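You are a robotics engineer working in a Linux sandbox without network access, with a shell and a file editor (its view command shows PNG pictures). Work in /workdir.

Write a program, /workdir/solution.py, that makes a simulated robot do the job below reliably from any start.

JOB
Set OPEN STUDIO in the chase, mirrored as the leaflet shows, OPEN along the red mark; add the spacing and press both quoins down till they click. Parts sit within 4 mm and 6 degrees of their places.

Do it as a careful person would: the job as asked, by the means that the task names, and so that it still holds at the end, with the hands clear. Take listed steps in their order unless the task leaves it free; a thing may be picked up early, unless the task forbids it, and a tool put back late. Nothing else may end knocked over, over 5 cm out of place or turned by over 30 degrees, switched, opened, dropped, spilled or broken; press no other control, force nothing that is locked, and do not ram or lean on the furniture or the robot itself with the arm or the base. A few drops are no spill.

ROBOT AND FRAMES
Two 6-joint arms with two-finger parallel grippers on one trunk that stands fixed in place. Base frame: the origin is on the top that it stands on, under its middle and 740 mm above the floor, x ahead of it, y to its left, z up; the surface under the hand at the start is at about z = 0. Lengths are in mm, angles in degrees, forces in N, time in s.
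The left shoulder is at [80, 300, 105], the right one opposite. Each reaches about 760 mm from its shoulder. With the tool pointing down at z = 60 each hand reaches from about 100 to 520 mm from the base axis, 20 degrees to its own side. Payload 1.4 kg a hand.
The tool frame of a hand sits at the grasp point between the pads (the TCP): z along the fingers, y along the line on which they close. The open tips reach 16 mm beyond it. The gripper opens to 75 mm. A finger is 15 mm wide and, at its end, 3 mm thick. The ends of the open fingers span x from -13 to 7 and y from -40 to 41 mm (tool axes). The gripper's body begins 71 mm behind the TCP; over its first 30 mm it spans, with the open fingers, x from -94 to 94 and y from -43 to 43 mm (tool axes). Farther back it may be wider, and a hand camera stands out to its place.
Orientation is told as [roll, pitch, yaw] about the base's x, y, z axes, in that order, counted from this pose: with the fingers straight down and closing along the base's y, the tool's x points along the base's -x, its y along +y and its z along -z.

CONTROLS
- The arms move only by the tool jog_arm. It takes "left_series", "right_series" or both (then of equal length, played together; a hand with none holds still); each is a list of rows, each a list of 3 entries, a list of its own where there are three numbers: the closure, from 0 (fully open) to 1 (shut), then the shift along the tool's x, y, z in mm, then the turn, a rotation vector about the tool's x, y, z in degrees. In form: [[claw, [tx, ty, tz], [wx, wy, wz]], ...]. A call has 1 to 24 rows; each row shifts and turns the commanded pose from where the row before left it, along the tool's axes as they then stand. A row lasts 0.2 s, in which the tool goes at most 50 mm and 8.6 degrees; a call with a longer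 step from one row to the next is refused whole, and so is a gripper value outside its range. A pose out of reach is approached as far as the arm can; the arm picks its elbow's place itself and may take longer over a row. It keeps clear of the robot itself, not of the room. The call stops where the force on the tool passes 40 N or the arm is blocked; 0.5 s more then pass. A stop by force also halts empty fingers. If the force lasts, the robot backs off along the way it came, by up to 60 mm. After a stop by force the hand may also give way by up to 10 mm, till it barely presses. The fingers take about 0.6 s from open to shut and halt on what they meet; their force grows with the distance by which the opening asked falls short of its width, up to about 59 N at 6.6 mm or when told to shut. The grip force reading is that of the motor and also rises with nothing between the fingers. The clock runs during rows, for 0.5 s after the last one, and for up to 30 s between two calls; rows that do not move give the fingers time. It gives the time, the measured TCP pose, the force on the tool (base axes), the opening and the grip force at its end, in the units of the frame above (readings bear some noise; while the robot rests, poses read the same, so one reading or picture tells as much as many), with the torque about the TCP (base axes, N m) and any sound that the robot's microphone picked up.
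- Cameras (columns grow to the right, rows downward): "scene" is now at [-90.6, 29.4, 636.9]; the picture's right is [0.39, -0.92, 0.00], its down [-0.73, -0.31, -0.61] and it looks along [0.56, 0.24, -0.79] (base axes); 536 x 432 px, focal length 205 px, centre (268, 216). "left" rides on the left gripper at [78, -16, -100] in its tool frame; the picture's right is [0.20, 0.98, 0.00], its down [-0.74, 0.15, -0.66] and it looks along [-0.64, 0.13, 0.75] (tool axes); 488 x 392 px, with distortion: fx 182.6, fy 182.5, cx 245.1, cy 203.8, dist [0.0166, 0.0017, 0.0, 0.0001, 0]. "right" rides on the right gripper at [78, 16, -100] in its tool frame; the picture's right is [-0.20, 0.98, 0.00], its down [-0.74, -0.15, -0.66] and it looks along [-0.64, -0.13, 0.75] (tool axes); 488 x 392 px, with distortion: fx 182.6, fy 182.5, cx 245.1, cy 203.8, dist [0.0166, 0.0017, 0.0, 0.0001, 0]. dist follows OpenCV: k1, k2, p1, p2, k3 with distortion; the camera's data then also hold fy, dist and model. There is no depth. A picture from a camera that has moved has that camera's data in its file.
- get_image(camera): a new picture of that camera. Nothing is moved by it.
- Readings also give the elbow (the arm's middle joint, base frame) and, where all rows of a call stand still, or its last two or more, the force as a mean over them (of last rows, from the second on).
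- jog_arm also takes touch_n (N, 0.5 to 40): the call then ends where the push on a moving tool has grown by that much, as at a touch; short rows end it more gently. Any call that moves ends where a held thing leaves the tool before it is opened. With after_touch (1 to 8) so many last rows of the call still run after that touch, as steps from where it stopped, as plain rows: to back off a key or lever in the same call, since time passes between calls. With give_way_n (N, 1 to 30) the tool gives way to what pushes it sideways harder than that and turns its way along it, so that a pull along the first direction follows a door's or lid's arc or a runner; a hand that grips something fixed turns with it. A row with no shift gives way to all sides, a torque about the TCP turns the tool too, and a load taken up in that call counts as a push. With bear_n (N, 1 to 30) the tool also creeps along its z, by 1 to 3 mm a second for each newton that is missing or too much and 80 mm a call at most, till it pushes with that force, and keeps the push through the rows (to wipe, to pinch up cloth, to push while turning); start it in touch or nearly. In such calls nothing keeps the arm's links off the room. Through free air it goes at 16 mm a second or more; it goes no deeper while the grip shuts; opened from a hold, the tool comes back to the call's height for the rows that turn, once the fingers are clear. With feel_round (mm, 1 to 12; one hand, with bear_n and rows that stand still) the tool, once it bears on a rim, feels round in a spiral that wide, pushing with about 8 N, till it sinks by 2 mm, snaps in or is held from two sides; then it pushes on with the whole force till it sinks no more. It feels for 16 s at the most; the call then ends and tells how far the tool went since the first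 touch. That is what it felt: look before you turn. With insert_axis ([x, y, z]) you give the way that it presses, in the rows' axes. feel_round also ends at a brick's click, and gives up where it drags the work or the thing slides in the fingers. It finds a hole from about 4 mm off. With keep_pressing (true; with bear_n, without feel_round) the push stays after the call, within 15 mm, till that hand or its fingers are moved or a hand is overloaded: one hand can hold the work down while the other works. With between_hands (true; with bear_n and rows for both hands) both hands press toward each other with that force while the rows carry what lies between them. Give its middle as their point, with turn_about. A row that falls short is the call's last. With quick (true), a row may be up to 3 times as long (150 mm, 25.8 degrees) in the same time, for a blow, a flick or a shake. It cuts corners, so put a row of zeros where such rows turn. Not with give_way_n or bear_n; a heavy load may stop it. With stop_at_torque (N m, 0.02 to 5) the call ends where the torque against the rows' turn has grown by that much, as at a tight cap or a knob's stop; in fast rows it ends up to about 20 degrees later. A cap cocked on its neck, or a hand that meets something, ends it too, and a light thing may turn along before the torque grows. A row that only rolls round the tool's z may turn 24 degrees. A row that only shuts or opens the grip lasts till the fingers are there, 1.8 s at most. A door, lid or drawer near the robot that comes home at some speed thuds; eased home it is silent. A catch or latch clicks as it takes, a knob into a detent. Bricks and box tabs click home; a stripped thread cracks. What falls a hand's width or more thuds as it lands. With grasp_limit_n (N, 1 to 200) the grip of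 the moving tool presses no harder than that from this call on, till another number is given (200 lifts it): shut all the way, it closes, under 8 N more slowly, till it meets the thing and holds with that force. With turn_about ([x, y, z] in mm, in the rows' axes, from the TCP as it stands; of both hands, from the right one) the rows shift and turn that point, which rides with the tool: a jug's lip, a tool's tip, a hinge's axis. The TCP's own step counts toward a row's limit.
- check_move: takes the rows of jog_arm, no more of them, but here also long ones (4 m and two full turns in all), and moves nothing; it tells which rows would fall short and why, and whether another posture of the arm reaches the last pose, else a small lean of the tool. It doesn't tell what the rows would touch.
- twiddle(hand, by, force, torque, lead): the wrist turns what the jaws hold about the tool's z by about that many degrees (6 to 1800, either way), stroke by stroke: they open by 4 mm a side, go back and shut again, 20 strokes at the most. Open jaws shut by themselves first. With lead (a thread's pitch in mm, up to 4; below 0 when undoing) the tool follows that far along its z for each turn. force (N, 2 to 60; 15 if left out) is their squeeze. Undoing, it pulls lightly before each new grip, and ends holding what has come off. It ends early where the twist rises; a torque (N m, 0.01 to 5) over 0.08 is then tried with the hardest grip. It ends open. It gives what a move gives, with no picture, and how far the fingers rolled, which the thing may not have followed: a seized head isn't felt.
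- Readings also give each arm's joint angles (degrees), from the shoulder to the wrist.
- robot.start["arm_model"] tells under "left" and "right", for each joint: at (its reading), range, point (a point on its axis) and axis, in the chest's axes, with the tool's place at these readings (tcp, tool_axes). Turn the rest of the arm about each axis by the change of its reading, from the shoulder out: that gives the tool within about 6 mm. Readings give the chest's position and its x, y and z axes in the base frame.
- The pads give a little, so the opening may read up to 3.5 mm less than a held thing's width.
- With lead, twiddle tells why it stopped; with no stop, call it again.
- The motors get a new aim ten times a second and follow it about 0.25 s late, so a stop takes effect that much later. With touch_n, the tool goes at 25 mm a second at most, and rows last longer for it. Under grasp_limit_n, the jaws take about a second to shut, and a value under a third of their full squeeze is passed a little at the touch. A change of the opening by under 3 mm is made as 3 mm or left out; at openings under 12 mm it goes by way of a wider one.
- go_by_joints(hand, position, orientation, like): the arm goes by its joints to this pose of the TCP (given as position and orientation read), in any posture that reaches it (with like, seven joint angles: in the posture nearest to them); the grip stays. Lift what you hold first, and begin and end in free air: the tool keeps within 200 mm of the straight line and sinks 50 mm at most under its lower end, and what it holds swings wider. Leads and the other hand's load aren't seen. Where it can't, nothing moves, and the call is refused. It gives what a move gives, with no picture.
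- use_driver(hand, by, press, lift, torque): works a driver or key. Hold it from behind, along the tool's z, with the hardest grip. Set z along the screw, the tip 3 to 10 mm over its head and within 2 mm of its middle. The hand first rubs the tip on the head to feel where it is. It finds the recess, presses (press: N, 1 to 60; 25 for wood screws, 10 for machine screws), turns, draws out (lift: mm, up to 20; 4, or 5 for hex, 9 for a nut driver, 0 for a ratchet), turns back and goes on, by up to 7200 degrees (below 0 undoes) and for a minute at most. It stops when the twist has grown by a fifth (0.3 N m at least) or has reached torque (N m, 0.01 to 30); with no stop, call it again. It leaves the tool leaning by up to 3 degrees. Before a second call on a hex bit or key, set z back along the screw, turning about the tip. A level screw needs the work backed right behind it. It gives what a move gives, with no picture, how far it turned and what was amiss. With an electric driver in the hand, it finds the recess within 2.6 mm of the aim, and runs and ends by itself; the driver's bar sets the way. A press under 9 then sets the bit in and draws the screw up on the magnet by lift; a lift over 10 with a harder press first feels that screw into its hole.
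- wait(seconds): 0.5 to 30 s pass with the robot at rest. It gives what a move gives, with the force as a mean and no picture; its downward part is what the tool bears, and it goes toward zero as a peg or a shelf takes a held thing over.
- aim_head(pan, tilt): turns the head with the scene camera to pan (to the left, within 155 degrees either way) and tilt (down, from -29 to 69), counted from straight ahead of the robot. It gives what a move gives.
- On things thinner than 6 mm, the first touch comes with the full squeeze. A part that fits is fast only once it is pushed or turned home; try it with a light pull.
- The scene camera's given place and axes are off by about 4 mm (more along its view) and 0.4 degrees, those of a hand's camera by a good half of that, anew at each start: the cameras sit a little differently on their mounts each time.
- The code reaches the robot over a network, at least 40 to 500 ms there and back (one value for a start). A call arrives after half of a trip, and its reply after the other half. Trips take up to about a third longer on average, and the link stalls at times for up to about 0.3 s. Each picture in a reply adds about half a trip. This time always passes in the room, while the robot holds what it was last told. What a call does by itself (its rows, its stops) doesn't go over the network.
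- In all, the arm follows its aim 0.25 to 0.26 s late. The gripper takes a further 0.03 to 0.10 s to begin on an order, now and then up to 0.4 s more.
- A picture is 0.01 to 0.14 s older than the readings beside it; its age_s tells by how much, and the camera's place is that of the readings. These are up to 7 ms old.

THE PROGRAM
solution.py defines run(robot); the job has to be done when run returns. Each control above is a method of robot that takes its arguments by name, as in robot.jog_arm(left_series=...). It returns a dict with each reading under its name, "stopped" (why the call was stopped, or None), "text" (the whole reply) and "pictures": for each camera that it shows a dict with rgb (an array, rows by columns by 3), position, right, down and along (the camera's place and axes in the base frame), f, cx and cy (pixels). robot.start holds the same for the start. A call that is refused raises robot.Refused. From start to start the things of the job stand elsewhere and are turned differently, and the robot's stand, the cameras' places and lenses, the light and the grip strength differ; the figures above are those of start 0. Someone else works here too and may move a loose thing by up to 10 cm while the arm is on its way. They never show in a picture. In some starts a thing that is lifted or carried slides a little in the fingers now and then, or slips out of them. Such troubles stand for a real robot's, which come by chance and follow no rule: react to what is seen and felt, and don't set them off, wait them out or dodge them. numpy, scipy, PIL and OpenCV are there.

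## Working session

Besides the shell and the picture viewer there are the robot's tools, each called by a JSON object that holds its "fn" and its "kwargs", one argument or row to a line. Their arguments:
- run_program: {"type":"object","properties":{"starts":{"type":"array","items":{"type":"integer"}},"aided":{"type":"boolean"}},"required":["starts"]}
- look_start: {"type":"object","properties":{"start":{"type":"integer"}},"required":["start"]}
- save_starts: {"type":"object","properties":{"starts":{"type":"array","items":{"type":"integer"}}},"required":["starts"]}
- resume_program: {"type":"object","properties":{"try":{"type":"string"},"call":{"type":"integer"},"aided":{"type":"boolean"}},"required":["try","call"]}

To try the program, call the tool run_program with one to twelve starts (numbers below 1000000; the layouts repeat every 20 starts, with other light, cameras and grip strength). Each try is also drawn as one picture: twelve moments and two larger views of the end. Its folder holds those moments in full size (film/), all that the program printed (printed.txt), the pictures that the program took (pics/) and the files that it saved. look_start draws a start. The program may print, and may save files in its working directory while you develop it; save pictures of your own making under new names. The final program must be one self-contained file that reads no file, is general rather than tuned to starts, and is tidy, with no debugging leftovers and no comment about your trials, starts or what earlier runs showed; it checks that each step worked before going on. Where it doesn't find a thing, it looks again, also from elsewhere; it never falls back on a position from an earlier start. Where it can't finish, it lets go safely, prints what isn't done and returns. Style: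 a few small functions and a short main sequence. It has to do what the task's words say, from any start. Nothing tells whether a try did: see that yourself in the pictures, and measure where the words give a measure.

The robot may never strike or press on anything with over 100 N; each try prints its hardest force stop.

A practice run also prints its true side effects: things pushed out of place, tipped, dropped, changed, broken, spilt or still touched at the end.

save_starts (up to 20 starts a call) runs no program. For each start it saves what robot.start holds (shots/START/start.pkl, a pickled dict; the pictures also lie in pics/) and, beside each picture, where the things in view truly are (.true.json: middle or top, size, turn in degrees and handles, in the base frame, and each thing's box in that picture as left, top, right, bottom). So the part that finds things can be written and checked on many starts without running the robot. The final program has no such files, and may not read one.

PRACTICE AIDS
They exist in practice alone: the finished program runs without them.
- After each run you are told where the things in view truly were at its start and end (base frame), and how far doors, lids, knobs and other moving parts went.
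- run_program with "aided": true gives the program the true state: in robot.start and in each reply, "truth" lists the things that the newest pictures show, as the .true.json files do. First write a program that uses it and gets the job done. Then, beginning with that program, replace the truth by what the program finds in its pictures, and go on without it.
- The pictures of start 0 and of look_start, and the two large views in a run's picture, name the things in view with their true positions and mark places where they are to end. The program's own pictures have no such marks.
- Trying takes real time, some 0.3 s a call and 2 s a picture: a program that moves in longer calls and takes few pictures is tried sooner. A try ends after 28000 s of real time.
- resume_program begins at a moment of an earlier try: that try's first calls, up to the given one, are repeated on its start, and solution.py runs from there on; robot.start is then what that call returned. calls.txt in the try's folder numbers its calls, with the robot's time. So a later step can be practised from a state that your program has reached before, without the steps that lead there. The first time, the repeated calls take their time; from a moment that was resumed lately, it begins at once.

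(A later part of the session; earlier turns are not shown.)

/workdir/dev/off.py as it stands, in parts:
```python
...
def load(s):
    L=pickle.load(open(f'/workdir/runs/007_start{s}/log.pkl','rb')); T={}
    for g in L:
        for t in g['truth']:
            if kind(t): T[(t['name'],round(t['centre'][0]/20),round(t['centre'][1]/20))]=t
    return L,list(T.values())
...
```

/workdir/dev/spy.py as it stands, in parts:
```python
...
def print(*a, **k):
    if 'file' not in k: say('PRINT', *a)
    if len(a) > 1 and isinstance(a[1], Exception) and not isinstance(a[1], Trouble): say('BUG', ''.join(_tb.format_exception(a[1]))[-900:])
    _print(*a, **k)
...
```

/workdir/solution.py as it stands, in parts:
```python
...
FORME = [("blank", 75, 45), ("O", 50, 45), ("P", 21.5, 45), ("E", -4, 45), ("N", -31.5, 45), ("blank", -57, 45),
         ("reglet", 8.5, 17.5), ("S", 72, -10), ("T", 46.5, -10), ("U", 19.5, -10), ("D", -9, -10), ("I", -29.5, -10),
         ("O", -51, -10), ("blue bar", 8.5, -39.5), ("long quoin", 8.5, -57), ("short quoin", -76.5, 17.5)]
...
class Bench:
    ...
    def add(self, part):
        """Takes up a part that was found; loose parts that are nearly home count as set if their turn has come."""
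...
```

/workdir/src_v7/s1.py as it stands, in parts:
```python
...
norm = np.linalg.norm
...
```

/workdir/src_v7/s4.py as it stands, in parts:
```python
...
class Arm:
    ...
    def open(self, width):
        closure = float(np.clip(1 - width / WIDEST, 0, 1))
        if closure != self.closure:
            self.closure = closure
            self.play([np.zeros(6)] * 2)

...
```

```bash
cd /workdir; cat > tmp/chk30.py <<'E'
import numpy as np, sys
sys.path.insert(0,'.')
from solution import FORME
# true end poses (x, y, z, turn) as reported: chase, blank, O, P, E, N, blank, S, T, U, D, I, O, reglet, blue bar, long quoin
K=['blank','O','P','E','N','blank','S','T','U','D','I','O','reglet','blue bar','long quoin']
D={
63:"323 240 17 136;237 260 22 136;255 243 25 -44;275 223 25 136;294 205 25 136;313 186 25 -44;331 168 22 -44;278 297 25 136;296 279 25 136;316 260 25 136;336 241 25 136;351 226 25 -44;366 211 25 136;304 233 22 -44;344 274 22 -44;357 287 24 -44",
64:"301 209 17 149;326 142 22 -31;235 197 25 149;259 182 25 149;281 169 25 149;305 155 25 149;213 209 22 149;244 255 25 149;266 242 25 149;289 228 25 149;314 213 25 149;332 203 25 -31;350 191 25 -31;285 199 22 -31;314 247 22 -31;324 263 24 -31",
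65:"332 205 17 -135;404 213 22 -135;362 248 25 45;349 157 25 -135;367 175 25 -135;386 195 25 -135;311 120 22 -135;274 161 25 -135;292 179 25 -135;312 198 25 -135;332 218 25 -135;346 232 25 45;329 137 25 -135;339 186 22 45;297 228 22 45;286 240 24 45",
70:"333 204 17 -135;405 212 22 45;362 247 25 -135;349 156 25 -135;367 174 25 -135;387 194 25 -135;311 119 22 -135;275 160 25 -135;293 178 25 -135;312 197 25 -135;333 217 25 -135;347 232 25 45;329 136 25 -135;339 185 22 45;300 226 22 45;287 239 24 44",
71:"327 232 17 -132;398 243 22 48;354 276 25 48;345 185 25 -132;363 204 25 -132;381 225 25 48;310 146 22 -132;271 185 25 48;288 204 25 -132;306 224 25 -132;326 245 25 -132;339 260 25 -132;326 164 25 -132;334 214 22 48;292 252 22 -132;279 264 24 48",
77:"315 240 17 157;228 228 22 157;366 230 25 -23;277 207 25 157;301 197 25 157;326 187 25 -23;350 177 22 157;252 277 25 157;276 267 25 157;301 257 25 157;327 246 25 157;346 238 25 157;251 218 25 157;300 227 22 157;323 280 22 157;330 297 24 -23",
80:"298 208 17 -134;370 218 22 46;295 141 25 46;315 161 25 -134;333 180 25 -134;352 200 25 -134;278 123 22 46;241 163 25 -134;259 182 25 -134;277 201 25 -134;297 222 25 -134;311 236 25 -134;326 252 25 46;305 190 22 46;264 229 22 46;251 242 24 46",
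81:"308 197 17 50;237 182 22 50;306 265 25 50;288 243 25 50;272 223 25 50;254 202 25 50;322 284 22 -130;362 246 25 -130;346 227 25 50;328 206 25 50;310 184 25 50;297 168 25 50;283 151 25 -130;300 215 22 50;344 178 22 50;358 166 24 50",
82:"332 205 17 -135;311 120 22 45;362 248 25 45;349 157 25 -135;367 175 25 -135;386 195 25 45;405 214 22 -135;275 161 25 -135;293 179 25 -135;312 198 25 -135;332 218 25 -135;346 232 25 -135;329 137 25 -135;339 186 22 -135;299 227 22 45;286 240 24 45",
86:"332 205 17 -135;404 213 22 -135;362 248 25 45;349 157 25 -135;367 175 25 -135;386 195 25 -135;311 120 22 -135;274 160 25 45;292 178 25 -135;312 198 25 -135;332 218 25 -135;346 232 25 -135;328 137 25 45;339 186 22 45;298 226 22 -135;286 240 24 45",
87:"333 205 17 -135;312 119 22 -135;362 248 25 -135;349 157 25 -135;367 175 25 -135;387 195 25 45;405 213 22 -135;275 161 25 -135;293 178 25 -135;312 197 25 -135;332 218 25 -135;347 232 25 -135;329 137 25 45;339 186 22 45;298 227 22 45;286 239 24 45",
92:"332 205 17 -135;311 119 22 -135;362 247 25 45;349 157 25 -135;367 175 25 -135;386 195 25 -135;404 212 22 45;275 160 25 45;293 178 25 -135;312 198 25 -135;332 218 25 -135;346 232 25 45;329 137 25 -135;339 186 22 45;299 226 22 45;286 239 24 45"}
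for s,t in D.items():
    A=np.array([r.split() for r in t.split(';')],float); c=A[0]; a=np.radians(c[3]); R=np.array([[np.cos(a),np.sin(a)],[-np.sin(a),np.cos(a)]])
    worst=(0,''); ang=0; used=set()
    for k,p in zip(K,A[1:]):
        uv=R@(p[:2]-c[:2]); d,n=min((np.hypot(*(uv-(u,v))),n) for n,(kk,u,v) in enumerate(FORME) if kk==k); used.add(n)
        per=360 if k in 'PETUD' else 180; ang=max(ang,abs((p[3]-c[3]+per/2)%per-per/2)); worst=max(worst,(round(d,1),k))
    print(s,'worst mm',worst,'worst deg',ang,'places filled',len(used),'heights',sorted(set(A[1:,2])))
E
python tmp/chk30.py
cat > tmp/last.py <<'E'
import glob,cv2,numpy as np,os,re,json
ims=[]
for d in sorted(glob.glob('runs/030_*')):
    fs=sorted(glob.glob(d+'/pics/*_left.png'),key=lambda f:int(os.path.basename(f).split('_')[0]))
    im=cv2.imread(fs[-1]); im=cv2.resize(im[:260,60:430],None,fx=1.35,fy=1.35,interpolation=cv2.INTER_CUBIC); cv2.putText(im,d[-2:]+' '+os.path.basename(fs[-1])[:4],(5,25),0,.8,(0,0,255),2); ims.append(im)
cv2.imwrite('tmp/m.png',np.vstack([np.hstack(ims[i:i+4]) for i in range(0,12,4)]))
E
python tmp/last.py
```

```text
63 worst mm (np.float64(1.7), 'blank') worst deg 0 places filled 15 heights [np.float64(22.0), np.float64(24.0), np.float64(25.0)]
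64 worst mm (np.float64(1.2), 'long quoin') worst deg 0 places filled 15 heights [np.float64(22.0), np.float64(24.0), np.float64(25.0)]
65 worst mm (np.float64(1.5), 'blue bar') worst deg 0 places filled 15 heights [np.float64(22.0), np.float64(24.0), np.float64(25.0)]
70 worst mm (np.float64(1.2), 'P') worst deg 1.0 places filled 15 heights [np.float64(22.0), np.float64(24.0), np.float64(25.0)]
71 worst mm (np.float64(1.4), 'blank') worst deg 0 places filled 15 heights [np.float64(22.0), np.float64(24.0), np.float64(25.0)]
77 worst mm (np.float64(1.3), 'long quoin') worst deg 0 places filled 15 heights [np.float64(22.0), np.float64(24.0), np.float64(25.0)]
80 worst mm (np.float64(0.7), 'T') worst deg 0 places filled 15 heights [np.float64(22.0), np.float64(24.0), np.float64(25.0)]
81 worst mm (np.float64(1.2), 'long quoin') worst deg 0 places filled 15 heights [np.float64(22.0), np.float64(24.0), np.float64(25.0)]
82 worst mm (np.float64(1.1), 'E') worst deg 0 places filled 15 heights [np.float64(22.0), np.float64(24.0), np.float64(25.0)]
86 worst mm (np.float64(1.2), 'T') worst deg 0 places filled 15 heights [np.float64(22.0), np.float64(24.0), np.float64(25.0)]
87 worst mm (np.float64(1.3), 'U') worst deg 0 places filled 15 heights [np.float64(22.0), np.float64(24.0), np.float64(25.0)]
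92 worst mm (np.float64(1.5), 'blank') worst deg 0 places filled 15 heights [np.float64(22.0), np.float64(24.0), np.float64(25.0)]
```

View /workdir/tmp/m.png

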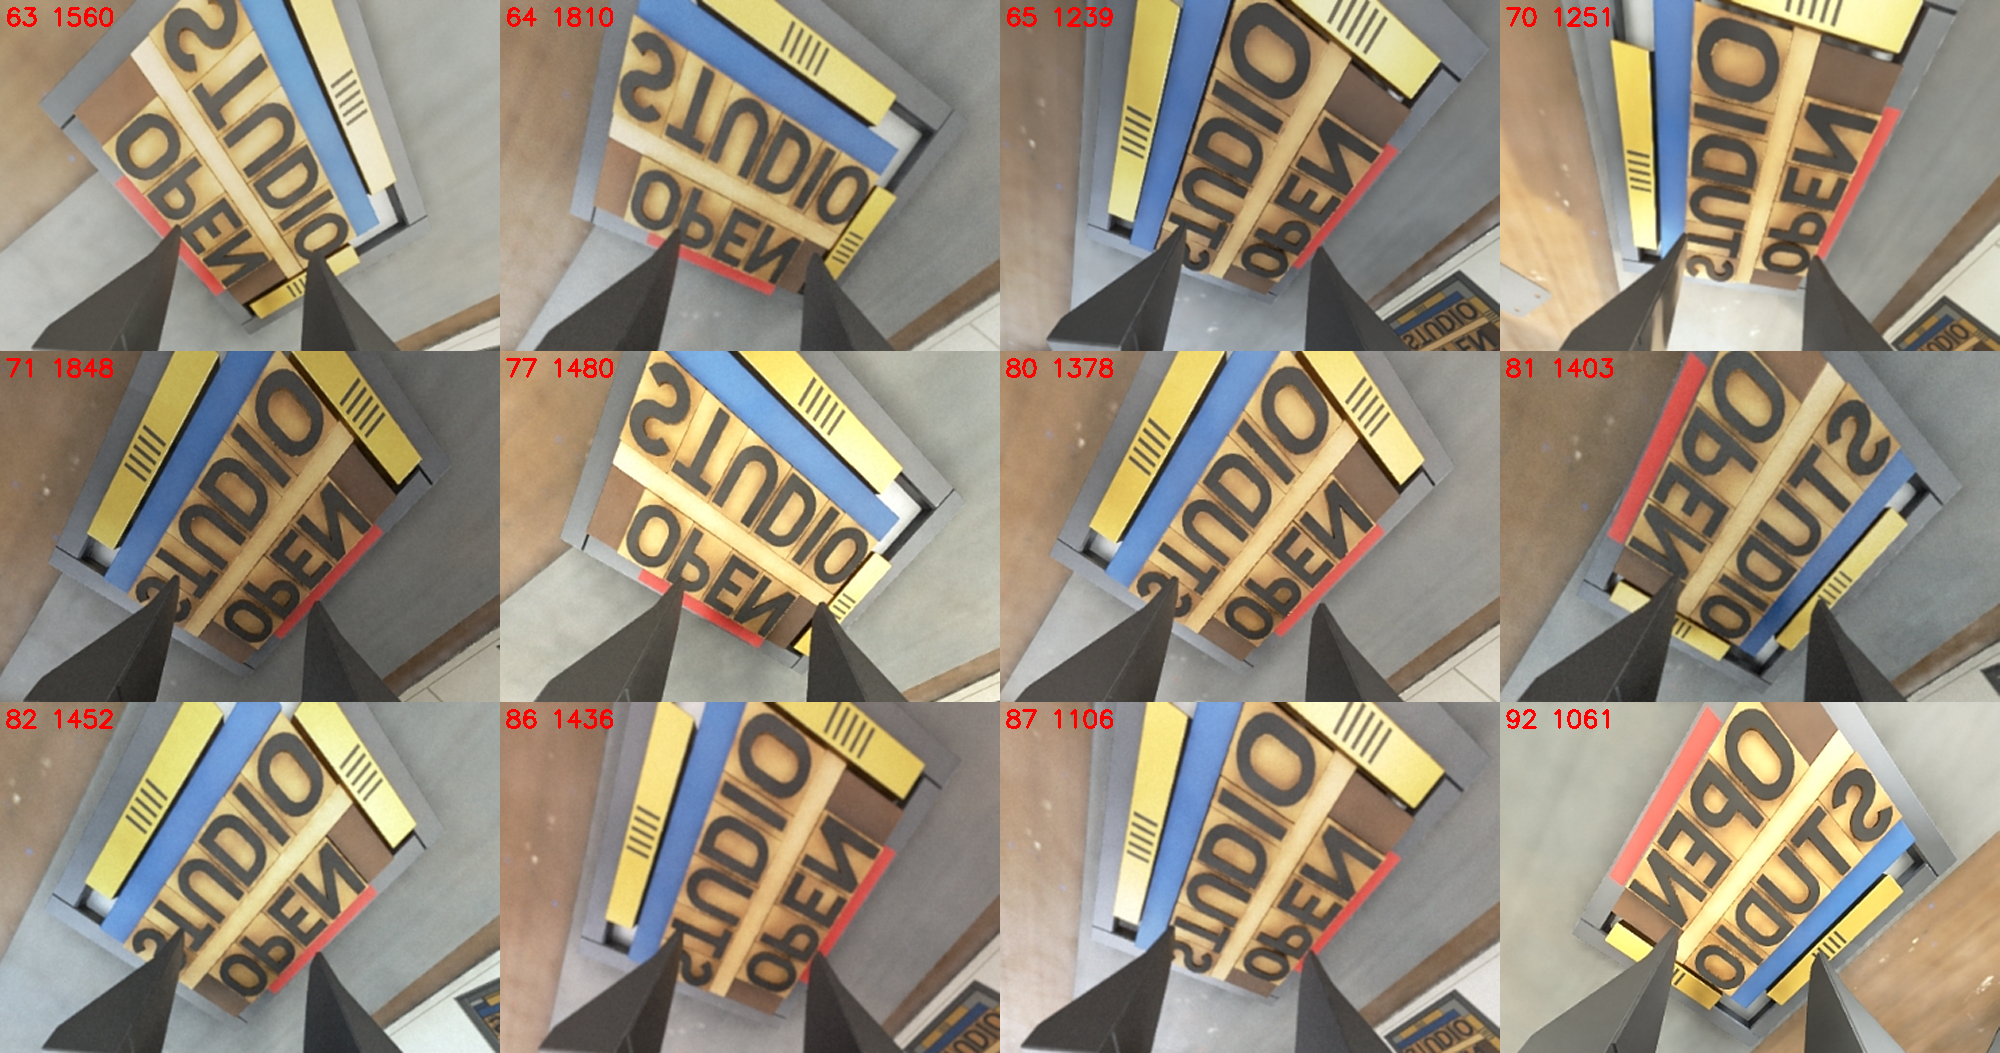

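```bash
cd /workdir; cat > tmp/i64.py <<'E'
import glob,cv2,numpy as np,os,json
fs=sorted(glob.glob('runs/030_start64/pics/*_left.png'),key=lambda f:int(os.path.basename(f).split('_')[0]))
P=np.array([332,203,30.]); ims=[]
for f in fs:
    n=int(os.path.basename(f).split('_')[0]); j=json.load(open(f[:-3]+'json'))
    d=P-np.array(j['position']); z=d@j['along']
    if n<850 or z<40 or np.linalg.norm(d)>215: continue
    u,v=int(j['cx']+j['f']*(d@j['right'])/z),int(j['cy']+j['f']*(d@j['down'])/z)
    if not(20<u<468 and 10<v<230): continue
    im=np.pad(cv2.imread(f),((60,60),(60,60),(0,0)))[v:v+120,u:u+120]; im=cv2.resize(im,(300,300),interpolation=cv2.INTER_CUBIC); cv2.putText(im,str(n),(5,25),0,.8,(0,0,255),2); ims.append(im)
print(len(ims)); ims=ims[:30]; ims+=[0*ims[0]]*(-len(ims)%6)
cv2.imwrite('tmp/m.png',np.vstack([np.hstack(ims[i:i+6]) for i in range(0,len(ims),6)]))
E
python tmp/i64.py
```

```text
30
```

View /workdir/tmp/m.png

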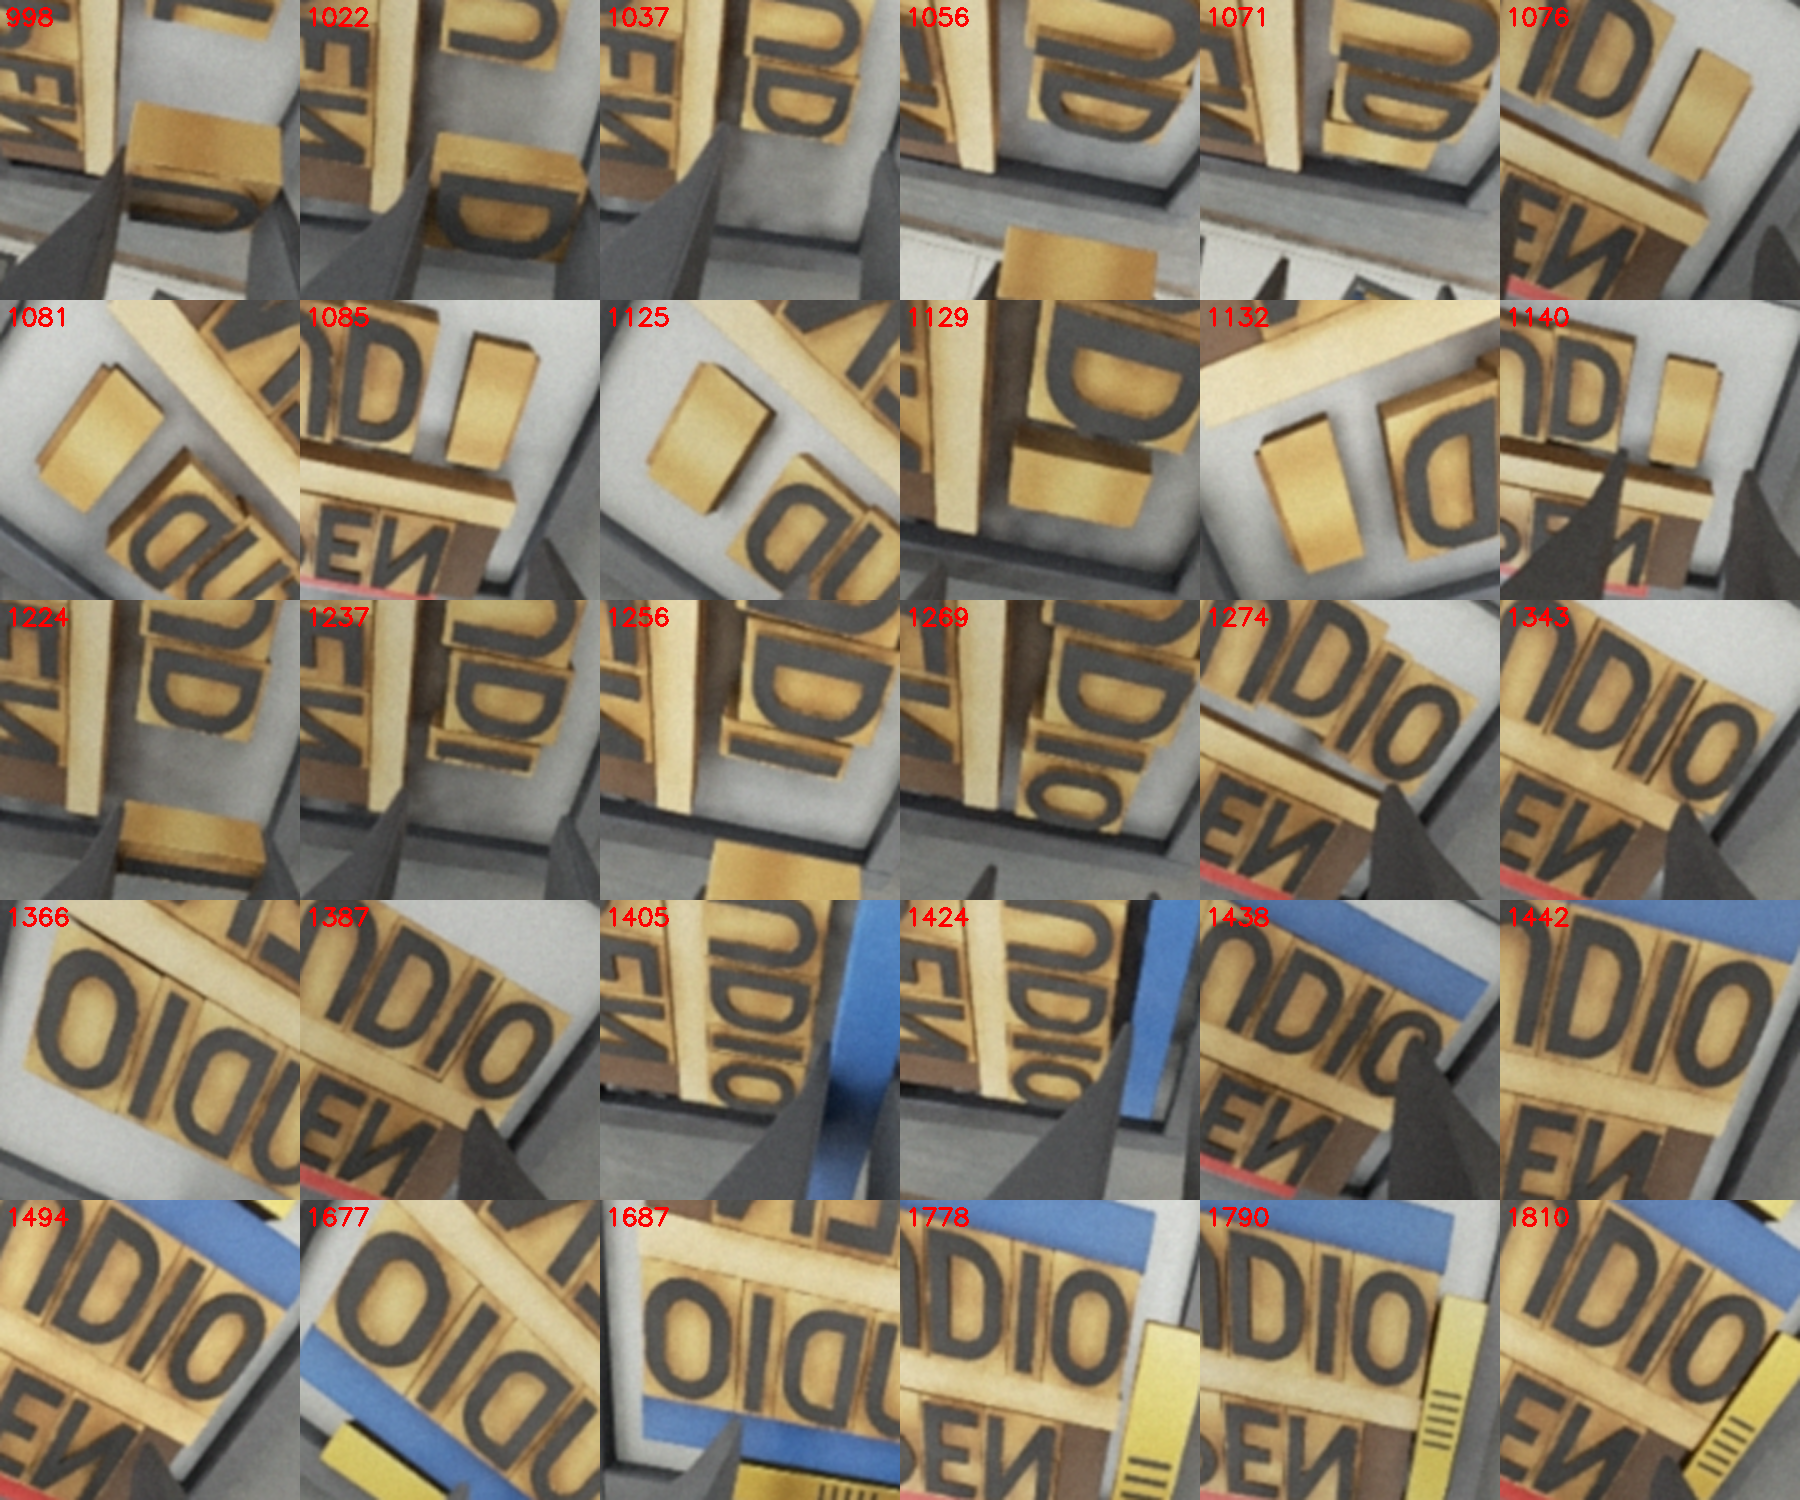

